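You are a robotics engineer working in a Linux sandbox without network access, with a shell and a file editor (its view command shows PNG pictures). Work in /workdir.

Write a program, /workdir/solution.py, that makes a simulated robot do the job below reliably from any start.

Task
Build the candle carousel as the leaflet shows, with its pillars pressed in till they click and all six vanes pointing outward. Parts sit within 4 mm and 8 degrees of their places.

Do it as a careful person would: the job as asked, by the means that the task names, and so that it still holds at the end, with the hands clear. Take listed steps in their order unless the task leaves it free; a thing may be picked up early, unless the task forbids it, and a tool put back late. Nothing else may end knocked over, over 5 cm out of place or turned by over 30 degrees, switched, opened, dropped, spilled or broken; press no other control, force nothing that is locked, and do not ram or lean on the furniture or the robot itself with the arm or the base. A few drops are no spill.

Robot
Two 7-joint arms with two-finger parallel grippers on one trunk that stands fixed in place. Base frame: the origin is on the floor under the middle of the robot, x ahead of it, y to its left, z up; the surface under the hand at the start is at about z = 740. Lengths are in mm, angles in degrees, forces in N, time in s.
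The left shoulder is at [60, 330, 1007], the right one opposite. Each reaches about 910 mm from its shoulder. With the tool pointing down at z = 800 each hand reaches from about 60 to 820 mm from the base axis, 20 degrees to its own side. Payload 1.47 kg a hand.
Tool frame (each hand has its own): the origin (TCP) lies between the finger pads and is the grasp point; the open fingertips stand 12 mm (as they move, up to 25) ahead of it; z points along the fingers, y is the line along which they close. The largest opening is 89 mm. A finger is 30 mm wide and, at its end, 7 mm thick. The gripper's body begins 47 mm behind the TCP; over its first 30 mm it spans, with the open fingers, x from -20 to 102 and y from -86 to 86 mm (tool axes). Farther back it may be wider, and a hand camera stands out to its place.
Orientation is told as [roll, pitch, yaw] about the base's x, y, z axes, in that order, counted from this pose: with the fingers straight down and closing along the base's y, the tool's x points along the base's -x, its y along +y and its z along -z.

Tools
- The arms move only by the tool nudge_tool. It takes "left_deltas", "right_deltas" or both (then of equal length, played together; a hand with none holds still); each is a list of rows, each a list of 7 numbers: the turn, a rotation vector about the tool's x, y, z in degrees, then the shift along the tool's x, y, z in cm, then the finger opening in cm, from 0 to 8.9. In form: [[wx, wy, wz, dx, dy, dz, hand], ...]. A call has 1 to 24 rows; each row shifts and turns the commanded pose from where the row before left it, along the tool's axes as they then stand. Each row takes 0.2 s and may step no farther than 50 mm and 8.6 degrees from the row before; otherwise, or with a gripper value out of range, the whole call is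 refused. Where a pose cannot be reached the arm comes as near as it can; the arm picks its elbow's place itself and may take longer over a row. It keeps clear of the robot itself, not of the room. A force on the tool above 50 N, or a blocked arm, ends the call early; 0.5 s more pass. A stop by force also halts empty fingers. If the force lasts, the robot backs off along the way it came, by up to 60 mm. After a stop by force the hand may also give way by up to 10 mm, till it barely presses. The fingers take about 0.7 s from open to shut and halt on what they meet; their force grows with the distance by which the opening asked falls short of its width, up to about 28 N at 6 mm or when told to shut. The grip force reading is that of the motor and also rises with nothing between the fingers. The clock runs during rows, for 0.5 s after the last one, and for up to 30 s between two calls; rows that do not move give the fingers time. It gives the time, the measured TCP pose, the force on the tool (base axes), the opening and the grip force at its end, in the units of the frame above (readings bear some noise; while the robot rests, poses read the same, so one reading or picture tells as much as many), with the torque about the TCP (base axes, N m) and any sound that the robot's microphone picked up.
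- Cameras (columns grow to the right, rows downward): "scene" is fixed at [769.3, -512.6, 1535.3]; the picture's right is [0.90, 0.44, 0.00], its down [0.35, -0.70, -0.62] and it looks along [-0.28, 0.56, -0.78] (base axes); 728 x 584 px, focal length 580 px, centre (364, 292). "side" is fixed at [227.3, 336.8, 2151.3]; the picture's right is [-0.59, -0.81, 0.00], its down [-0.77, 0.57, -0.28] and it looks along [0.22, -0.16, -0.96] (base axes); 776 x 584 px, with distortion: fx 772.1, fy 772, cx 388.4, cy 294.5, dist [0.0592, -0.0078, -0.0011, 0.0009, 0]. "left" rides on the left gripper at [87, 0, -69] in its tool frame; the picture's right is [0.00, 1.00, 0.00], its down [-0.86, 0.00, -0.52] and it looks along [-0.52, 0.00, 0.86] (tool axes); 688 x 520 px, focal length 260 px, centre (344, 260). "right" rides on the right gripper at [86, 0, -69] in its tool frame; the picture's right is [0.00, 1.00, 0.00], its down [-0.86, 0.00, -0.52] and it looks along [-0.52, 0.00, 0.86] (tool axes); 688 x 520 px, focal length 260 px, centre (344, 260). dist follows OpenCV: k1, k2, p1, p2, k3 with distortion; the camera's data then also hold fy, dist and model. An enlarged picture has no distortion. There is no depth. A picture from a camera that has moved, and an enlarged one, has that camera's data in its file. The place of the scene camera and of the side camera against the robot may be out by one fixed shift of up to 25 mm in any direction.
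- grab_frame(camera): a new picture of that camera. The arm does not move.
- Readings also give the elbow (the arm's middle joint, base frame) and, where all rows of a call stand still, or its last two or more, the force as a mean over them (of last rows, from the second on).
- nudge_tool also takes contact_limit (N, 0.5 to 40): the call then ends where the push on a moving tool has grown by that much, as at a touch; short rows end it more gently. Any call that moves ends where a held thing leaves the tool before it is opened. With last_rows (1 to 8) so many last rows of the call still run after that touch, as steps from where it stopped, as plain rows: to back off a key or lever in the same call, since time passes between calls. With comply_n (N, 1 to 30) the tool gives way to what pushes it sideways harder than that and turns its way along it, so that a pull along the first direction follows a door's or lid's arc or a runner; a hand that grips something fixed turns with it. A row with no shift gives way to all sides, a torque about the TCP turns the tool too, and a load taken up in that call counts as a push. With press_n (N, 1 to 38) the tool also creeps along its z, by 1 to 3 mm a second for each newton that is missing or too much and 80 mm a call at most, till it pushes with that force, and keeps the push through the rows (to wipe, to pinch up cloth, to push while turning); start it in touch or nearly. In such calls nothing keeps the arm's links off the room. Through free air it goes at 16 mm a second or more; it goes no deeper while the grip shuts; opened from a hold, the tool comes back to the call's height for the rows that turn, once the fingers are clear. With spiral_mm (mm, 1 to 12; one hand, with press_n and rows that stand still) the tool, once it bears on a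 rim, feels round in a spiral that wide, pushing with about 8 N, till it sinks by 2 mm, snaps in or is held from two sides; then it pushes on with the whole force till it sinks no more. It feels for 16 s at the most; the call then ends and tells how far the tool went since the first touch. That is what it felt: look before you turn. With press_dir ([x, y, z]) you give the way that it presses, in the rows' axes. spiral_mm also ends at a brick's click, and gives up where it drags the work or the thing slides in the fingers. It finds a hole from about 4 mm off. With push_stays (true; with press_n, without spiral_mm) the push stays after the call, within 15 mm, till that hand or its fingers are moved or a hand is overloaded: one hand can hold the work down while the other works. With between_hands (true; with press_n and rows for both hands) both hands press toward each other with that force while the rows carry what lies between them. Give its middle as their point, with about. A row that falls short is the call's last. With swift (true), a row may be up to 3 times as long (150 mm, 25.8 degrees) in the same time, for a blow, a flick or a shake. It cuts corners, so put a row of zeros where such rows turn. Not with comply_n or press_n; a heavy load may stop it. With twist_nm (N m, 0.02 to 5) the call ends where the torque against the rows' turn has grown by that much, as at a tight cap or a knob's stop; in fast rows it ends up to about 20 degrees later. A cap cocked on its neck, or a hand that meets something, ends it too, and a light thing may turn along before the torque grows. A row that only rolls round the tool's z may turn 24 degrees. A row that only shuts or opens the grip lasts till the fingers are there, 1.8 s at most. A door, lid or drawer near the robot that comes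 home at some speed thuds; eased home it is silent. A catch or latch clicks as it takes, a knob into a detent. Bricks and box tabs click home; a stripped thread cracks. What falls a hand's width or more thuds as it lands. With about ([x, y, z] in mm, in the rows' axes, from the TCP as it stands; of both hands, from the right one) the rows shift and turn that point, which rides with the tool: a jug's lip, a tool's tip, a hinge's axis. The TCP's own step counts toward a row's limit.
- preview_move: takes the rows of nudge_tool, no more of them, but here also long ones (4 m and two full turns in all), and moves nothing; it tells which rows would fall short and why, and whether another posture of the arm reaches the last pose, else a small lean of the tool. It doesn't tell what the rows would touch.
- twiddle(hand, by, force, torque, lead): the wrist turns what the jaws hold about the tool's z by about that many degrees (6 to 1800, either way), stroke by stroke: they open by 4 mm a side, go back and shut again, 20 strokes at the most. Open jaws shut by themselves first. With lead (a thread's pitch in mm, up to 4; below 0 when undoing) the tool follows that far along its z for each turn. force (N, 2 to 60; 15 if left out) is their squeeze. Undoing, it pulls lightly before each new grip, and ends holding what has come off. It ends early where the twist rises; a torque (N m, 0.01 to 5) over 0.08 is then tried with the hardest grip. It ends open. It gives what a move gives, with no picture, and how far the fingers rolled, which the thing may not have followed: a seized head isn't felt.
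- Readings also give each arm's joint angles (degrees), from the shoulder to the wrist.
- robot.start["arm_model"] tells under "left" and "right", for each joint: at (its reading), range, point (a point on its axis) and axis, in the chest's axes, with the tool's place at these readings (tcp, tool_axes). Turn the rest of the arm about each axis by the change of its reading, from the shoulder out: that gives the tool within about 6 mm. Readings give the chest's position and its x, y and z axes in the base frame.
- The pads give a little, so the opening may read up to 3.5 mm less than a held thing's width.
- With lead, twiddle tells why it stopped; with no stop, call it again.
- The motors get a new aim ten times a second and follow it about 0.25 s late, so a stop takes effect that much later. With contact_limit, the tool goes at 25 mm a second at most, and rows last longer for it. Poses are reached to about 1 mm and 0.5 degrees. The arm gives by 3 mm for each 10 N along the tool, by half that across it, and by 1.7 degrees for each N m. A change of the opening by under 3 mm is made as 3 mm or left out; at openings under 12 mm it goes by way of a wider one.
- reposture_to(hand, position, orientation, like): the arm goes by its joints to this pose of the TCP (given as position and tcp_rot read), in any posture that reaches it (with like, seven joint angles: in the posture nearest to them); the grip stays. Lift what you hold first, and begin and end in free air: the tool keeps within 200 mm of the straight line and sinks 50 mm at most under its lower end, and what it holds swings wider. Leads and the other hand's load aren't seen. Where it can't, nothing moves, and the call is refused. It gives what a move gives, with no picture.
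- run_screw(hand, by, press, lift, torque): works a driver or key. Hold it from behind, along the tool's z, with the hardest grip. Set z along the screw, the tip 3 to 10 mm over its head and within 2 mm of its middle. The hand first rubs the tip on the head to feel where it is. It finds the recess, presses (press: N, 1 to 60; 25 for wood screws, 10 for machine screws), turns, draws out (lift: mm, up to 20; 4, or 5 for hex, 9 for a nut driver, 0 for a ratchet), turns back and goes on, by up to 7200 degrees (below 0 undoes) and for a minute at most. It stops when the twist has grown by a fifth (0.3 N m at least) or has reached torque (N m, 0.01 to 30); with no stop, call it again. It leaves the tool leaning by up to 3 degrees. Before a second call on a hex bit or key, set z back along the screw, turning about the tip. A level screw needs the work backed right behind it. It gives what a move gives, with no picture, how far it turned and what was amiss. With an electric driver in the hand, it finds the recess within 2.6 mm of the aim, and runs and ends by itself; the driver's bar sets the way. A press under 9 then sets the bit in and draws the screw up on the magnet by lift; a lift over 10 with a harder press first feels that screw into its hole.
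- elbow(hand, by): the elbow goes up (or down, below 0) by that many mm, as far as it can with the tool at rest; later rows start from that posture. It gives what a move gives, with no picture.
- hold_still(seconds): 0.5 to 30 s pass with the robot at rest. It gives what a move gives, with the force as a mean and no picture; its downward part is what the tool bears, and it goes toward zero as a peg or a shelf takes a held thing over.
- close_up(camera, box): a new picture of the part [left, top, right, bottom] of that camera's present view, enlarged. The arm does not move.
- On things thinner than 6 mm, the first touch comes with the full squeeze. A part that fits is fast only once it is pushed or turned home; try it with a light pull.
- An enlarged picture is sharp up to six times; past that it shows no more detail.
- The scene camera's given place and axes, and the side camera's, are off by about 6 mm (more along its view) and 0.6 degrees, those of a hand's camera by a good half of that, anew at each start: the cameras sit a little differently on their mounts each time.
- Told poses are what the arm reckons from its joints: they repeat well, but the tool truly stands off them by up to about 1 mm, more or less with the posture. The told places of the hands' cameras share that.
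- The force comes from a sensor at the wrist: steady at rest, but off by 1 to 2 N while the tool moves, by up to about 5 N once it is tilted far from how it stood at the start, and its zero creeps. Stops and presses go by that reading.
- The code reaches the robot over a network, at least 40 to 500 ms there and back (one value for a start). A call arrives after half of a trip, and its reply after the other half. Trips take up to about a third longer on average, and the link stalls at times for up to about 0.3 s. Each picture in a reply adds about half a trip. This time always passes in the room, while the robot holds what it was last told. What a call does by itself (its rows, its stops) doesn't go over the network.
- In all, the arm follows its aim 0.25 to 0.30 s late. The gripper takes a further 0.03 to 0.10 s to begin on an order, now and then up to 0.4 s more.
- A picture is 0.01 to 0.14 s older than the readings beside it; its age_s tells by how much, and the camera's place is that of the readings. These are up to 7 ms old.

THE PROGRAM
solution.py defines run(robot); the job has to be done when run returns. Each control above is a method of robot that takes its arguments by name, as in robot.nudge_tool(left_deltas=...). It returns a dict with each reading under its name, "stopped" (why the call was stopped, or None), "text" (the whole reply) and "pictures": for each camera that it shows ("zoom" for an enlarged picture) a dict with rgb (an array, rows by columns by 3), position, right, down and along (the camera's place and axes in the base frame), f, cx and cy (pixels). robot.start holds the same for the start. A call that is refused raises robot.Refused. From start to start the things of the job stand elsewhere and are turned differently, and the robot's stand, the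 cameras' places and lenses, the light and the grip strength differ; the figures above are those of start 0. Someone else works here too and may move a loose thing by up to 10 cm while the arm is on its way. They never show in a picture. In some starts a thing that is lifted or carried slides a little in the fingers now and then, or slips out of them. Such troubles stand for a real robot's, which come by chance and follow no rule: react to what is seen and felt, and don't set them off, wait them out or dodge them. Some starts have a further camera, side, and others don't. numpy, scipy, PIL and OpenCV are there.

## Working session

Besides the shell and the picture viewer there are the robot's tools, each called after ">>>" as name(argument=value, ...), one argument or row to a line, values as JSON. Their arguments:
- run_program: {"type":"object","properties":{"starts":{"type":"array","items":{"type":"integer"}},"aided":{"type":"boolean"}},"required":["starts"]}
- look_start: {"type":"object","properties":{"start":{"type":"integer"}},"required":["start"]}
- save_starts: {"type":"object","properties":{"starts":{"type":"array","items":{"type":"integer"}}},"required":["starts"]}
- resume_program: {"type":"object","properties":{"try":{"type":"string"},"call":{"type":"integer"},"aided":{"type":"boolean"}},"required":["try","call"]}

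Start 0 reads:
clock: 0.0
left_position: [442.0, 239.2, 1039.6]
left_tcp_rot: [0.0, 0.0, 0.0]
left_force: [0.0, 0.0, 0.0]
left_wrist_torque: [0.0, 0.0, 0.0]
left_grip_width: 88.7
left_grip_force: 0.1
left_joint angles: [71.4, -27.0, -47.5, 121.4, -20.0, 78.3, -148.6]
left_elbow: [63.9, 437.9, 1284.1]
right_position: [440.9, -140.3, 1066.8]
right_tcp_rot: [0.0, 0.0, 0.1]
right_force: [0.0, 0.0, 0.0]
right_wrist_torque: [0.0, 0.0, 0.0]
right_grip_width: 88.7
right_grip_force: 0.0
right_joint angles: [83.4, -17.2, -49.2, 111.4, -13.1, 80.3, -142.2]
right_elbow: [93.0, -387.9, 1296.9]
chest position: [0.2, -0.1, 1006.8]
chest axes: [[1.0, 0.0004, 0.0], [-0.0004, 1.0, 0.0], [0.0, 0.0, 1.0]]
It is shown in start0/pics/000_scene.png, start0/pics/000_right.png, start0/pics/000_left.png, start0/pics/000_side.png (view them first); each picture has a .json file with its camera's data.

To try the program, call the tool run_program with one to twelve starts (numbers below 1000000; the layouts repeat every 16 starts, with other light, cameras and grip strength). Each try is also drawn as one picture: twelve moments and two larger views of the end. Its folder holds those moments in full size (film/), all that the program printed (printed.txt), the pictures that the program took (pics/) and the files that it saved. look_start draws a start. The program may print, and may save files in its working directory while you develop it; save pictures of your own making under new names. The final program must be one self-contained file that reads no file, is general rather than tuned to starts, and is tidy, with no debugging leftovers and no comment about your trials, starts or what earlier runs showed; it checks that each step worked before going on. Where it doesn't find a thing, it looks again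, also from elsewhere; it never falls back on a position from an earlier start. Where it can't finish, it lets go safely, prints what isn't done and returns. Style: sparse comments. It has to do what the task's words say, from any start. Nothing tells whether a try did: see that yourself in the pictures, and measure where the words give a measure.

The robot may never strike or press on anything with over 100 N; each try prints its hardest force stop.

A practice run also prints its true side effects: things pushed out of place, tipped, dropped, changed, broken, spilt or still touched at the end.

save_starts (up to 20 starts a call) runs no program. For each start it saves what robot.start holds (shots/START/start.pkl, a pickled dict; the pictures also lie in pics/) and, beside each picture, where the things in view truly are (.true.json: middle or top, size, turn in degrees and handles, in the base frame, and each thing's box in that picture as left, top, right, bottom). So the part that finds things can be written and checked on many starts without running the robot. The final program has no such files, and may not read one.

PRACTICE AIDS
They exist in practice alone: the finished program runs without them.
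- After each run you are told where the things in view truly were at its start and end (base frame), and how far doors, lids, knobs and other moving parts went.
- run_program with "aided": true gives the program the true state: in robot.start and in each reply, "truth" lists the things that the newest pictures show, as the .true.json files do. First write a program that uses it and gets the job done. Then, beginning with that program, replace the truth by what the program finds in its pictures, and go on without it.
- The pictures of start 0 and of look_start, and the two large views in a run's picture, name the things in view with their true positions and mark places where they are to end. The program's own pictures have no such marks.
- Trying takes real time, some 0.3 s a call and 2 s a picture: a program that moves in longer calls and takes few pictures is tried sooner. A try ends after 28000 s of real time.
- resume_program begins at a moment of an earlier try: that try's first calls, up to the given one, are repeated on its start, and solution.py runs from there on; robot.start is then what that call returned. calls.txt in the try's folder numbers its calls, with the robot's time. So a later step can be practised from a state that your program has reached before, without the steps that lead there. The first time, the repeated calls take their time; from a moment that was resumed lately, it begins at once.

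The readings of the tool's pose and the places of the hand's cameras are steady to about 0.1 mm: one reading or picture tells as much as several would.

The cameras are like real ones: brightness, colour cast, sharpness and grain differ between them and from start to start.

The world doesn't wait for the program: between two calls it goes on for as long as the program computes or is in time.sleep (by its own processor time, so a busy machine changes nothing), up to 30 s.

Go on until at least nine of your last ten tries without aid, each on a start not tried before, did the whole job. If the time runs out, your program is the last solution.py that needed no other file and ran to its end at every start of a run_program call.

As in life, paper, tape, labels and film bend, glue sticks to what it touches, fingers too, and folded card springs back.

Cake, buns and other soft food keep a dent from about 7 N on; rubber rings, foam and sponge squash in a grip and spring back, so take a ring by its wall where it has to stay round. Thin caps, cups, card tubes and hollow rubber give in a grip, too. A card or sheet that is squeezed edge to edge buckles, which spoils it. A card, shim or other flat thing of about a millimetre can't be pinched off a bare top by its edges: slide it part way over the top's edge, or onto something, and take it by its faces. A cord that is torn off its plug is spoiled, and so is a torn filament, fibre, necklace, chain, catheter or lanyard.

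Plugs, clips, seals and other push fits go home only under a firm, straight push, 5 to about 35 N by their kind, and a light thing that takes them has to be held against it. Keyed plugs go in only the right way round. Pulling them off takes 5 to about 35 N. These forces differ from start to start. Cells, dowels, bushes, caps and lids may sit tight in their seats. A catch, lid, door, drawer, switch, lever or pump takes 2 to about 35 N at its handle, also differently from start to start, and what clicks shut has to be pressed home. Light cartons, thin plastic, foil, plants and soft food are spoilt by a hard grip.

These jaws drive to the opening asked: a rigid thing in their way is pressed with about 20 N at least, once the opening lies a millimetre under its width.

```bash
cd /workdir && ls -laR . | head -50 && cat start0/pics/*.json | head -100; nproc; free -g; python3 -V
```

```text
.:
total 16
drwxr-xr-x  4 agent agent 4096 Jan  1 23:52 .
drwxr-xr-x 22 root  root  4096 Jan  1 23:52 ..
drwxr-xr-x  2 agent agent 4096 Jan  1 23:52 pics
drwxr-xr-x  3 agent agent 4096 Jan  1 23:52 start0

./pics:
total 8
drwxr-xr-x 2 agent agent 4096 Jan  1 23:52 .
drwxr-xr-x 4 agent agent 4096 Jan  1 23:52 ..

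./start0:
total 12
drwxr-xr-x 3 agent agent 4096 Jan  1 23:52 .
drwxr-xr-x 4 agent agent 4096 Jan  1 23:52 ..
drwxr-xr-x 2 agent agent 4096 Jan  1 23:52 pics

./start0/pics:
total 2276
drwxr-xr-x 2 agent agent   4096 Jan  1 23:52 .
drwxr-xr-x 3 agent agent   4096 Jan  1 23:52 ..
-rw-r--r-- 1 agent agent    194 Jan  1  1970 000_left.json
-rw-r--r-- 1 agent agent 587532 Jan  1  1970 000_left.png
-rw-r--r-- 1 agent agent    193 Jan  1  1970 000_right.json
-rw-r--r-- 1 agent agent 439908 Jan  1  1970 000_right.png
-rw-r--r-- 1 agent agent    196 Jan  1  1970 000_scene.json
-rw-r--r-- 1 agent agent 665502 Jan  1  1970 000_scene.png
-rw-r--r-- 1 agent agent    275 Jan  1  1970 000_side.json
-rw-r--r-- 1 agent agent 602371 Jan  1  1970 000_side.png
{"position": [355.3, 240.1, 1109.9], "right": [0.0001, 1.0, -0.0012], "down": [0.8561, 0.0005, 0.5169], "along": [0.5169, -0.0011, -0.8561], "f": 259.7, "cx": 344.0, "cy": 260.0, "age_s": 0.043}{"position": [353.1, -140.0, 1135.7], "right": [-0.0, 1.0, -0.0013], "down": [0.8561, 0.0007, 0.5169], "along": [0.5169, -0.0011, -0.8561], "f": 259.7, "cx": 344.0, "cy": 260.0, "age_s": 0.026}{"position": [769.3, -512.6, 1535.3], "right": [0.8972, 0.4416, 0.0], "down": [0.3452, -0.7014, -0.6235], "along": [-0.2753, 0.5595, -0.7818], "f": 579.9, "cx": 364.0, "cy": 292.0, "age_s": 0.084}{"position": [227.3, 336.8, 2151.3], "right": [-0.5921, -0.8059, 0.0], "down": [-0.7747, 0.5692, -0.2754], "along": [0.222, -0.1631, -0.9613], "f": 772.1, "cx": 388.4, "cy": 294.5, "fy": 772.0, "dist": [0.0592, -0.0078, -0.0011, 0.0009, 0], "model": "radial", "age_s": 0.121}2
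               total        used        free      shared  buff/cache   available
Mem:               3           0           3           0           0           3
Swap:              0           0           0
Python 3.13.15
```

View /workdir/start0/pics/000_scene.png

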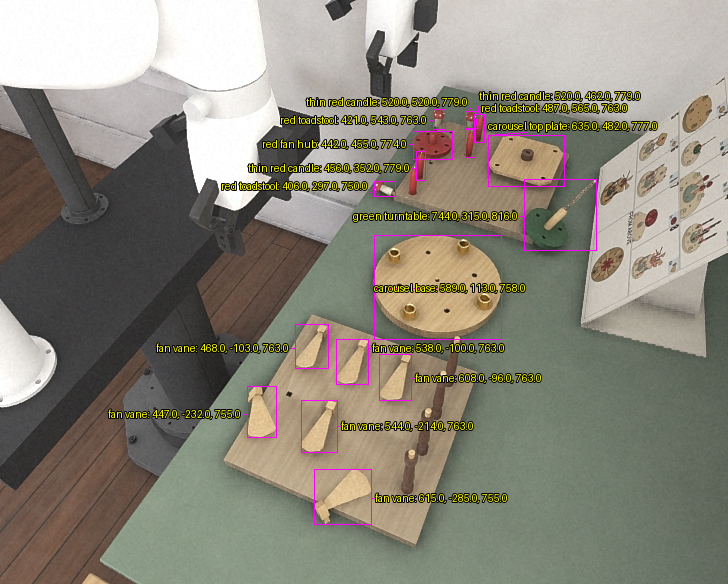

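View /workdir/start0/pics/000_right.png

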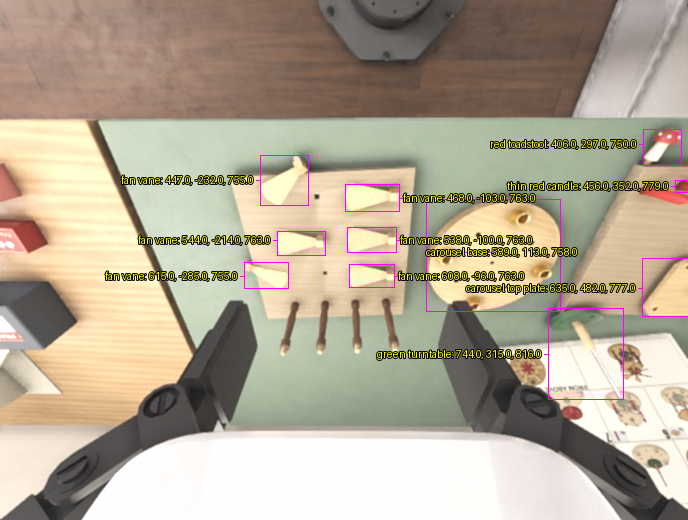

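View /workdir/start0/pics/000_left.png

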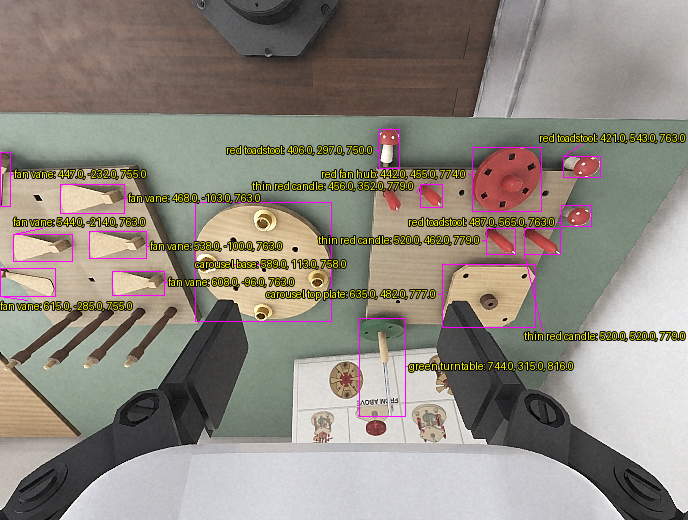

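View /workdir/start0/pics/000_side.png

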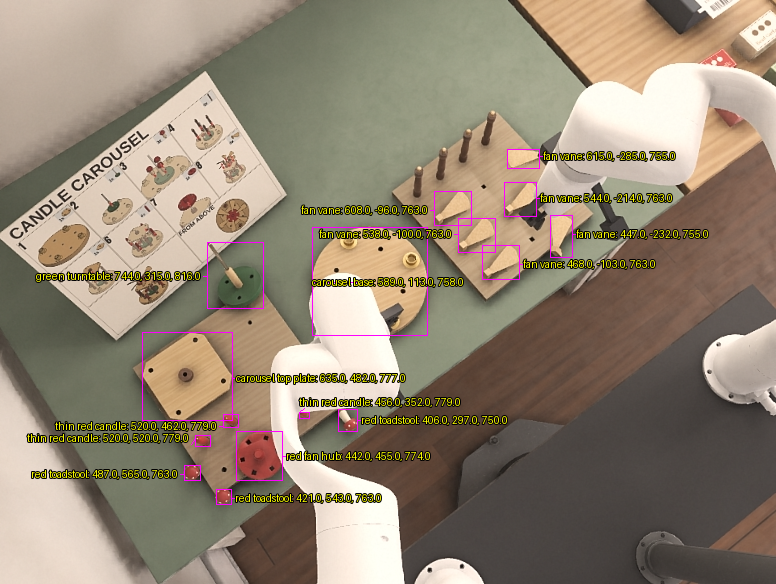

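>>> save_starts(
  starts=[0,1,2,3,4,5,6,7,8,9,10,11,12,13,14,15],
)

```text
shots/0: start.pkl, pics/000_scene.true.json, pics/000_right.true.json, pics/000_left.true.json, pics/000_side.true.json
shots/1: start.pkl, pics/000_scene.true.json, pics/000_right.true.json, pics/000_left.true.json, pics/000_side.true.json
shots/2: start.pkl, pics/000_scene.true.json, pics/000_right.true.json, pics/000_left.true.json, pics/000_side.true.json
shots/3: start.pkl, pics/000_scene.true.json, pics/000_right.true.json, pics/000_left.true.json, pics/000_side.true.json
shots/4: start.pkl, pics/000_scene.true.json, pics/000_right.true.json, pics/000_left.true.json, pics/000_side.true.json
shots/5: start.pkl, pics/000_scene.true.json, pics/000_right.true.json, pics/000_left.true.json, pics/000_side.true.json
shots/6: start.pkl, pics/000_scene.true.json, pics/000_right.true.json, pics/000_left.true.json, pics/000_side.true.json
shots/7: start.pkl, pics/000_scene.true.json, pics/000_right.true.json, pics/000_left.true.json, pics/000_side.true.json
shots/8: start.pkl, pics/000_scene.true.json, pics/000_right.true.json, pics/000_left.true.json, pics/000_side.true.json
shots/9: start.pkl, pics/000_scene.true.json, pics/000_right.true.json, pics/000_left.true.json, pics/000_side.true.json
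shots/10: start.pkl, pics/000_scene.true.json, pics/000_right.true.json, pics/000_left.true.json, pics/000_side.true.json
shots/11: start.pkl, pics/000_scene.true.json, pics/000_right.true.json, pics/000_left.true.json, pics/000_side.true.json
shots/12: start.pkl, pics/000_scene.true.json, pics/000_right.true.json, pics/000_left.true.json, pics/000_side.true.json
shots/13: start.pkl, pics/000_scene.true.json, pics/000_right.true.json, pics/000_left.true.json, pics/000_side.true.json
shots/14: start.pkl, pics/000_scene.true.json, pics/000_right.true.json, pics/000_left.true.json, pics/000_side.true.json
shots/15: start.pkl, pics/000_scene.true.json, pics/000_right.true.json, pics/000_left.true.json, pics/000_side.true.json
```

```bash
cd /workdir && ls -R shots/0 shots/1; cat shots/0/pics/000_scene.true.json; echo; python3 -c "
import pickle
s=pickle.load(open('shots/0/start.pkl','rb'))
for k,v in s.items():
    if k=='pictures':
        for c,p in v.items(): print(c,{a:(b if a!='rgb' else b.shape) for a,b in p.items()})
    else: print(k,':',v)
"; pip list 2>/dev/null
```

```text
shots/0:
pics
start.pkl

shots/0/pics:
000_left.json
000_left.png
000_left.true.json
000_right.json
000_right.png
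000_right.true.json
000_scene.json
000_scene.png
000_scene.true.json
000_side.json
000_side.png
000_side.true.json

shots/1:
pics
start.pkl

shots/1/pics:
000_left.json
000_left.png
000_left.true.json
000_right.json
000_right.png
000_right.true.json
000_scene.json
000_scene.png
000_scene.true.json
000_side.json
000_side.png
000_side.true.json
{"time_s": 0.0, "things": [{"name": "carousel base", "centre": [589.0, 113.0, 758.0], "size": [216.0, 216.0, 36.0], "yaw": -99.0, "tilt": 0, "foot_top_z": [740.0, 776.0], "box": [374, 235, 501, 339]}, {"name": "green turntable", "centre": [744.0, 315.0, 816.0], "size": [86.0, 86.0, 161.0], "yaw": -178.0, "tilt": 21, "foot_top_z": [725.0, 906.0], "box": [524, 179, 596, 250]}, {"name": "red toadstool", "centre": [421.0, 543.0, 763.0], "size": [25.0, 25.0, 47.0], "yaw": 126.0, "tilt": 0, "foot_top_z": [740.0, 787.0], "box": [433, 109, 445, 129]}, {"name": "red toadstool", "centre": [487.0, 565.0, 763.0], "size": [25.0, 25.0, 47.0], "yaw": -70.0, "tilt": 0, "foot_top_z": [740.0, 787.0], "box": [465, 111, 477, 128]}, {"name": "red toadstool", "centre": [406.0, 297.0, 750.0], "size": [25.0, 25.0, 47.0], "yaw": 54.0, "tilt": 78, "foot_top_z": [730.0, 770.0], "box": [374, 181, 395, 196]}, {"name": "carousel top plate", "centre": [635.0, 482.0, 777.0], "size": [128.0, 128.0, 22.0], "yaw": -90.0, "tilt": 0, "foot_top_z": [766.0, 788.0], "box": [488, 135, 564, 186]}, {"name": "red fan hub", "centre": [442.0, 455.0, 774.0], "size": [82.0, 82.0, 33.0], "yaw": 128.0, "tilt": 0, "foot_top_z": [758.0, 791.0], "box": [413, 131, 452, 159]}, {"name": "fan vane", "centre": [468.0, -103.0, 763.0], "size": [77.0, 35.0, 34.0], "yaw": -87.0, "tilt": 3, "foot_top_z": [744.0, 783.0], "box": [295, 324, 328, 368]}, {"name": "fan vane", "centre": [447.0, -232.0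, 755.0], "size": [77.0, 35.0, 34.0], "yaw": -51.0, "tilt": 35, "foot_top_z": [731.0, 780.0], "box": [247, 386, 276, 437]}, {"name": "fan vane", "centre": [538.0, -100.0, 763.0], "size": [77.0, 35.0, 34.0], "yaw": -87.0, "tilt": 3, "foot_top_z": [744.0, 783.0], "box": [336, 339, 368, 384]}, {"name": "fan vane", "centre": [544.0, -214.0, 763.0], "size": [77.0, 35.0, 34.0], "yaw": -87.0, "tilt": 3, "foot_top_z": [744.0, 783.0], "box": [301, 400, 337, 452]}, {"name": "fan vane", "centre": [608.0, -96.0, 763.0], "size": [77.0, 35.0, 34.0], "yaw": -87.0, "tilt": 3, "foot_top_z": [744.0, 783.0], "box": [379, 354, 411, 400]}, {"name": "fan vane", "centre": [615.0, -285.0, 755.0], "size": [77.0, 35.0, 34.0], "yaw": 61.0, "tilt": 31, "foot_top_z": [730.0, 780.0], "box": [314, 469, 371, 524]}, {"name": "thin red candle", "centre": [520.0, 520.0, 779.0], "size": [14.0, 14.0, 74.0], "yaw": -90.0, "tilt": 0, "foot_top_z": [742.0, 816.0], "box": [474, 114, 484, 142]}, {"name": "thin red candle", "centre": [520.0, 462.0, 779.0], "size": [14.0, 14.0, 74.0], "yaw": -90.0, "tilt": 0, "foot_top_z": [742.0, 816.0], "box": [465, 129, 475, 157]}, {"name": "thin red candle", "centre": [456.0, 352.0, 779.0], "size": [14.0, 14.0, 74.0], "yaw": -90.0, "tilt": 0, "foot_top_z": [742.0, 816.0], "box": [416, 151, 425, 180]}]}
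stopped : None
text : clock: 0.0
left_position: [442.0, 239.2, 1039.6]
left_tcp_rot: [0.0, 0.0, 0.0]
left_force: [0.0, 0.0, 0.0]
left_wrist_torque: [0.0, 0.0, 0.0]
left_grip_width: 88.7
left_grip_force: 0.1
left_joint angles: [71.4, -27.0, -47.5, 121.4, -20.0, 78.3, -148.6]
left_elbow: [63.9, 437.9, 1284.1]
right_position: [440.9, -140.3, 1066.8]
right_tcp_rot: [0.0, 0.0, 0.1]
right_force: [0.0, 0.0, 0.0]
right_wrist_torque: [0.0, 0.0, 0.0]
right_grip_width: 88.7
right_grip_force: 0.0
right_joint angles: [83.4, -17.2, -49.2, 111.4, -13.1, 80.3, -142.2]
right_elbow: [93.0, -387.9, 1296.9]
chest position: [0.2, -0.1, 1006.8]
chest axes: [[1.0, 0.0004, 0.0], [-0.0004, 1.0, 0.0], [0.0, 0.0, 1.0]]
clock : 0.0
left_position : [442.0, 239.2, 1039.6]
left_tcp_rot : [0.0, 0.0, 0.0]
left_force : [0.0, 0.0, 0.0]
left_wrist_torque : [0.0, 0.0, 0.0]
left_grip_width : 88.7
left_grip_force : 0.1
left_joint angles : [71.4, -27.0, -47.5, 121.4, -20.0, 78.3, -148.6]
left_elbow : [63.9, 437.9, 1284.1]
right_position : [440.9, -140.3, 1066.8]
right_tcp_rot : [0.0, 0.0, 0.1]
right_force : [0.0, 0.0, 0.0]
right_wrist_torque : [0.0, 0.0, 0.0]
right_grip_width : 88.7
right_grip_force : 0.0
right_joint angles : [83.4, -17.2, -49.2, 111.4, -13.1, 80.3, -142.2]
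right_elbow : [93.0, -387.9, 1296.9]
chest position : [0.2, -0.1, 1006.8]
chest axes : [[1.0, 0.0004, 0.0], [-0.0004, 1.0, 0.0], [0.0, 0.0, 1.0]]
scene {'position': array([ 769.3, -512.6, 1535.3]), 'right': array([0.8972, 0.4416, 0.    ]), 'down': array([ 0.3452, -0.7014, -0.6235]), 'along': array([-0.2753,  0.5595, -0.7818]), 'f': 579.9, 'cx': 364.0, 'cy': 292.0, 'age_s': 0.084, 'rgb': (584, 728, 3)}
right {'position': array([ 353.1, -140. , 1135.7]), 'right': array([-0.    ,  1.    , -0.0013]), 'down': array([8.561e-01, 7.000e-04, 5.169e-01]), 'along': array([ 0.5169, -0.0011, -0.8561]), 'f': 259.7, 'cx': 344.0, 'cy': 260.0, 'age_s': 0.026, 'rgb': (520, 688, 3)}
left {'position': array([ 355.3,  240.1, 1109.9]), 'right': array([ 1.0e-04,  1.0e+00, -1.2e-03]), 'down': array([8.561e-01, 5.000e-04, 5.169e-01]), 'along': array([ 0.5169, -0.0011, -0.8561]), 'f': 259.7, 'cx': 344.0, 'cy': 260.0, 'age_s': 0.043, 'rgb': (520, 688, 3)}
side {'position': array([ 227.3,  336.8, 2151.3]), 'right': array([-0.5921, -0.8059,  0.    ]), 'down': array([-0.7747,  0.5692, -0.2754]), 'along': array([ 0.222 , -0.1631, -0.9613]), 'f': 772.1, 'cx': 388.4, 'cy': 294.5, 'fy': 772.0, 'dist': array([ 0.0592, -0.0078, -0.0011,  0.0009,  0.    ]), 'model': 'radial', 'age_s': 0.121, 'rgb': (584, 776, 3)}
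arm_model : {'left': {'at': [71.36, -26.96, -47.49, 121.37, -19.98, 78.3, -148.61], 'range': [[-175.0, 175.0], [-116.0, 118.0], [-175.0, 175.0], [-3.0, 181.0], [-175.0, 175.0], [-95.0, 178.0], [-175.0, 175.0]], 'point': [[60.0, 330.0, 0.0], [60.0, 330.0, 0.0], [17.5, 455.9, 261.2], [64.3, 438.3, 277.2], [377.1, 278.6, 279.2], [377.1, 278.6, 279.2], [442.0, 239.0, 182.3]], 'axis': [[0.0, 0.0, -1.0], [0.9476, 0.3196, 0.0], [0.1449, -0.4296, -0.8913], [0.4303, 0.8385, -0.3342], [-0.8361, 0.5098, 0.2025], [0.5206, 0.8538, 0.0004], [-0.0004, -0.0002, 1.0]], 'slides': [False, False, False, False, False, False, False], 'tcp': [442.1, 239.0, 32.5], 'tool_axes': [[-1.0, -0.0003, -0.0004], [-0.0003, 1.0, 0.0002], [0.0004, 0.0002, -1.0]]}, 'right': {'at': [83.44, -17.18, -49.18, 111.39, -13.1, 80.29, -142.22], 'range': [[-175.0, 175.0], [-116.0, 118.0], [-175.0, 175.0], [-3.0, 181.0], [-175.0, 175.0], [-95.0, 178.0], [-175.0, 175.0]], 'point': [[60.0, -330.0, 0.0], [60.0, -330.0, 0.0], [50.1, -416.0, 279.9], [93.3, -387.9, 290.1], [380.9, -187.1, 306.7], [380.9, -187.1, 306.7], [440.9, -140.5, 209.7]], 'axis': [[0.0, 0.0, 1.0], [-0.9935, 0.1142, 0.0], [-0.0337, -0.2934, 0.9554], [-0.5669, 0.7929, 0.2235], [0.7787, 0.6043, -0.1687], [-0.613, 0.7901, 0.0002], [-0.0001, 0.0001, -1.0]], 'slides': [False, False, False, False, False, False, False], 'tcp': [440.9, -140.4, 59.9], 'tool_axes': [[-1.0, -0.0005, 0.0001], [-0.0005, 1.0, 0.0001], [-0.0001, 0.0001, -1.0]]}}
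```

```bash
cd /workdir && cat > truths.py <<'E'
import json,glob,sys
def truth(s):
    out=[]
    for f in sorted(glob.glob(f'shots/{s}/pics/*.true.json')):
        for t in json.load(open(f))['things']:
            if not any(t['name']==o['name'] and t['centre']==o['centre'] for o in out): out.append(t)
    return sorted(out,key=lambda t:t['name'])
if __name__=='__main__':
  for s in map(int,sys.argv[1:]):
    print('==',s)
    for t in truth(s): print('  ',t['name'],t['centre'],t['size'],t['yaw'],t['tilt'],t['foot_top_z'],{k:v for k,v in t.items() if k not in('name','centre','size','yaw','tilt','foot_top_z','box')} or '')
E
python3 truths.py 0 1 2 3; python3 -c "
import cv2,numpy,scipy,PIL;print(cv2.__version__,numpy.__version__,scipy.__version__,PIL.__version__)
import importlib
for m in ['torch','sklearn','matplotlib','numba','skimage','mujoco']:
    try: importlib.import_module(m);print(m,'ok')
    except Exception as e: print(m,'no')
"; which gcc g++ cc
```

```text
== 0
   carousel base [589.0, 113.0, 758.0] [216.0, 216.0, 36.0] -99.0 0 [740.0, 776.0] 
   carousel top plate [635.0, 482.0, 777.0] [128.0, 128.0, 22.0] -90.0 0 [766.0, 788.0] 
   fan vane [468.0, -103.0, 763.0] [77.0, 35.0, 34.0] -87.0 3 [744.0, 783.0] 
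   fan vane [447.0, -232.0, 755.0] [77.0, 35.0, 34.0] -51.0 35 [731.0, 780.0] 
   fan vane [538.0, -100.0, 763.0] [77.0, 35.0, 34.0] -87.0 3 [744.0, 783.0] 
   fan vane [544.0, -214.0, 763.0] [77.0, 35.0, 34.0] -87.0 3 [744.0, 783.0] 
   fan vane [608.0, -96.0, 763.0] [77.0, 35.0, 34.0] -87.0 3 [744.0, 783.0] 
   fan vane [615.0, -285.0, 755.0] [77.0, 35.0, 34.0] 61.0 31 [730.0, 780.0] 
   green turntable [744.0, 315.0, 816.0] [86.0, 86.0, 161.0] -178.0 21 [725.0, 906.0] 
   red fan hub [442.0, 455.0, 774.0] [82.0, 82.0, 33.0] 128.0 0 [758.0, 791.0] 
   red toadstool [421.0, 543.0, 763.0] [25.0, 25.0, 47.0] 126.0 0 [740.0, 787.0] 
   red toadstool [487.0, 565.0, 763.0] [25.0, 25.0, 47.0] -70.0 0 [740.0, 787.0] 
   red toadstool [406.0, 297.0, 750.0] [25.0, 25.0, 47.0] 54.0 78 [730.0, 770.0] 
   thin red candle [520.0, 520.0, 779.0] [14.0, 14.0, 74.0] -90.0 0 [742.0, 816.0] 
   thin red candle [520.0, 462.0, 779.0] [14.0, 14.0, 74.0] -90.0 0 [742.0, 816.0] 
   thin red candle [456.0, 352.0, 779.0] [14.0, 14.0, 74.0] -90.0 0 [742.0, 816.0] 
== 1
   carousel base [512.0, 113.0, 758.0] [216.0, 216.0, 36.0] -90.0 0 [740.0, 776.0] 
   carousel top plate [566.0, 452.0, 777.0] [128.0, 128.0, 22.0] -100.0 0 [766.0, 788.0] 
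   fan vane [330.0, -90.0, 755.0] [77.0, 35.0, 34.0] -68.0 33 [731.0, 780.0] 
   fan vane [366.0, -257.0, 755.0] [77.0, 35.0, 34.0] -45.0 35 [731.0, 780.0] 
   fan vane [443.0, -116.0, 763.0] [77.0, 35.0, 34.0] -81.0 3 [744.0, 783.0] 
   fan vane [461.0, -229.0, 763.0] [77.0, 35.0, 34.0] -81.0 3 [744.0, 783.0] 
   fan vane [540.0, -326.0, 751.0] [77.0, 35.0, 34.0] 12.0 12 [726.0, 776.0] 
   fan vane [531.0, -218.0, 763.0] [77.0, 35.0, 34.0] -81.0 3 [744.0, 783.0] 
   green turntable [561.0, 307.0, 823.0] [86.0, 86.0, 161.0] -100.0 0 [742.0, 903.0] 
   red fan hub [447.0, 337.0, 774.0] [82.0, 82.0, 33.0] -100.0 0 [758.0, 791.0] 
   red toadstool [352.0, 555.0, 750.0] [25.0, 25.0, 47.0] 78.0 78 [728.0, 772.0] 
   red toadstool [307.0, 487.0, 763.0] [25.0, 25.0, 47.0] -14.0 180 [740.0, 787.0] 
   red toadstool [316.0, 420.0, 763.0] [25.0, 25.0, 47.0] 135.0 0 [740.0, 787.0] 
   thin red candle [460.0, 510.0, 779.0] [14.0, 14.0, 74.0] -100.0 0 [742.0, 816.0] 
   thin red candle [449.0, 452.0, 779.0] [14.0, 14.0, 74.0] -100.0 0 [742.0, 816.0] 
   thin red candle [367.0, 355.0, 779.0] [14.0, 14.0, 74.0] -100.0 0 [742.0, 816.0] 
== 2
   carousel base [465.0, 62.0, 758.0] [216.0, 216.0, 36.0] -93.0 0 [740.0, 776.0] 
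   carousel top plate [498.0, 431.0, 777.0] [128.0, 128.0, 22.0] -92.0 0 [766.0, 788.0] 
   fan vane [314.0, -178.0, 755.0] [77.0, 35.0, 34.0] -23.0 31 [730.0, 780.0] 
   fan vane [328.0, -302.0, 755.0] [77.0, 35.0, 34.0] -15.0 32 [730.0, 780.0] 
   fan vane [398.0, -156.0, 763.0] [77.0, 35.0, 34.0] -84.0 3 [744.0, 783.0] 
   fan vane [409.0, -270.0, 763.0] [77.0, 35.0, 34.0] -84.0 3 [744.0, 783.0] 
   fan vane [468.0, -149.0, 763.0] [77.0, 35.0, 34.0] -84.0 3 [744.0, 783.0] 
   fan vane [436.0, -378.0, 752.0] [77.0, 35.0, 34.0] 160.0 90 [729.0, 776.0] 
   green turntable [512.0, 287.0, 823.0] [86.0, 86.0, 161.0] -92.0 0 [742.0, 903.0] 
   red fan hub [404.0, 239.0, 774.0] [82.0, 82.0, 33.0] 179.0 0 [758.0, 791.0] 
   red toadstool [390.0, 520.0, 763.0] [25.0, 25.0, 47.0] 79.0 0 [740.0, 787.0] 
   red toadstool [322.0, 418.0, 772.0] [25.0, 25.0, 47.0] -92.0 0 [749.0, 796.0] 
   red toadstool [274.0, 272.0, 763.0] [25.0, 25.0, 47.0] 6.0 0 [740.0, 787.0] 
   thin red candle [384.0, 474.0, 779.0] [14.0, 14.0, 74.0] -92.0 0 [742.0, 816.0] 
   thin red candle [382.0, 416.0, 779.0] [14.0, 14.0, 74.0] -92.0 0 [742.0, 816.0] 
   thin red candle [314.0, 309.0, 779.0] [14.0, 14.0, 74.0] -92.0 0 [742.0, 816.0] 
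== 3
   carousel base [591.0, 58.0, 758.0] [216.0, 216.0, 36.0] -132.0 0 [740.0, 776.0] 
   carousel top plate [723.0, 440.0, 777.0] [128.0, 128.0, 22.0] -93.0 0 [766.0, 788.0] 
   fan vane [484.0, -186.0, 755.0] [77.0, 35.0, 34.0] 22.0 35 [731.0, 780.0] 
   fan vane [524.0, -302.0, 763.0] [77.0, 35.0, 34.0] -87.0 3 [744.0, 783.0] 
   fan vane [587.0, -183.0, 763.0] [77.0, 35.0, 34.0] -87.0 3 [744.0, 783.0] 
   fan vane [593.0, -298.0, 763.0] [77.0, 35.0, 34.0] -87.0 3 [744.0, 783.0] 
   fan vane [657.0, -179.0, 763.0] [77.0, 35.0, 34.0] -87.0 3 [744.0, 783.0] 
   fan vane [753.0, -379.0, 755.0] [77.0, 35.0, 34.0] 24.0 29 [729.0, 780.0] 
   green turntable [735.0, 295.0, 823.0] [86.0, 86.0, 161.0] -93.0 0 [742.0, 903.0] 
   red fan hub [618.0, 312.0, 774.0] [82.0, 82.0, 33.0] -93.0 0 [758.0, 791.0] 
   red toadstool [551.0, 488.0, 772.0] [25.0, 25.0, 47.0] -93.0 0 [749.0, 796.0] 
   red toadstool [470.0, 483.0, 763.0] [25.0, 25.0, 47.0] 14.0 0 [740.0, 787.0] 
   red toadstool [492.0, 388.0, 750.0] [25.0, 25.0, 47.0] 89.0 78 [728.0, 772.0] 
   thin red candle [611.0, 484.0, 779.0] [14.0, 14.0, 74.0] -93.0 0 [742.0, 816.0] 
   thin red candle [607.0, 426.0, 779.0] [14.0, 14.0, 74.0] -93.0 0 [742.0, 816.0] 
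   thin red candle [537.0, 320.0, 779.0] [14.0, 14.0, 74.0] -93.0 0 [742.0, 816.0] 
4.12.0 2.3.5 1.16.1 12.3.0
torch no
sklearn no
matplotlib no
numba no
skimage no
mujoco okwhich: no gcc in (/usr/local/sbin:/usr/local/bin:/usr/sbin:/usr/bin:/sbin:/bin)
which: no g++ in (/usr/local/sbin:/usr/local/bin:/usr/sbin:/usr/bin:/sbin:/bin)
which: no cc in (/usr/local/sbin:/usr/local/bin:/usr/sbin:/usr/bin:/sbin:/bin)
```

```bash
cd /workdir && mkdir -p v && python3 -c "
from PIL import Image
for k in range(4):
    im=Image.new('RGB',(728*2,584*2))
    for i in range(4):
        im.paste(Image.open(f'shots/{4*k+i}/pics/000_scene.png'),(728*(i%2),584*(i//2)))
    im.save(f'v/scenes{k}.png')
"
```

```text
(no output)
```

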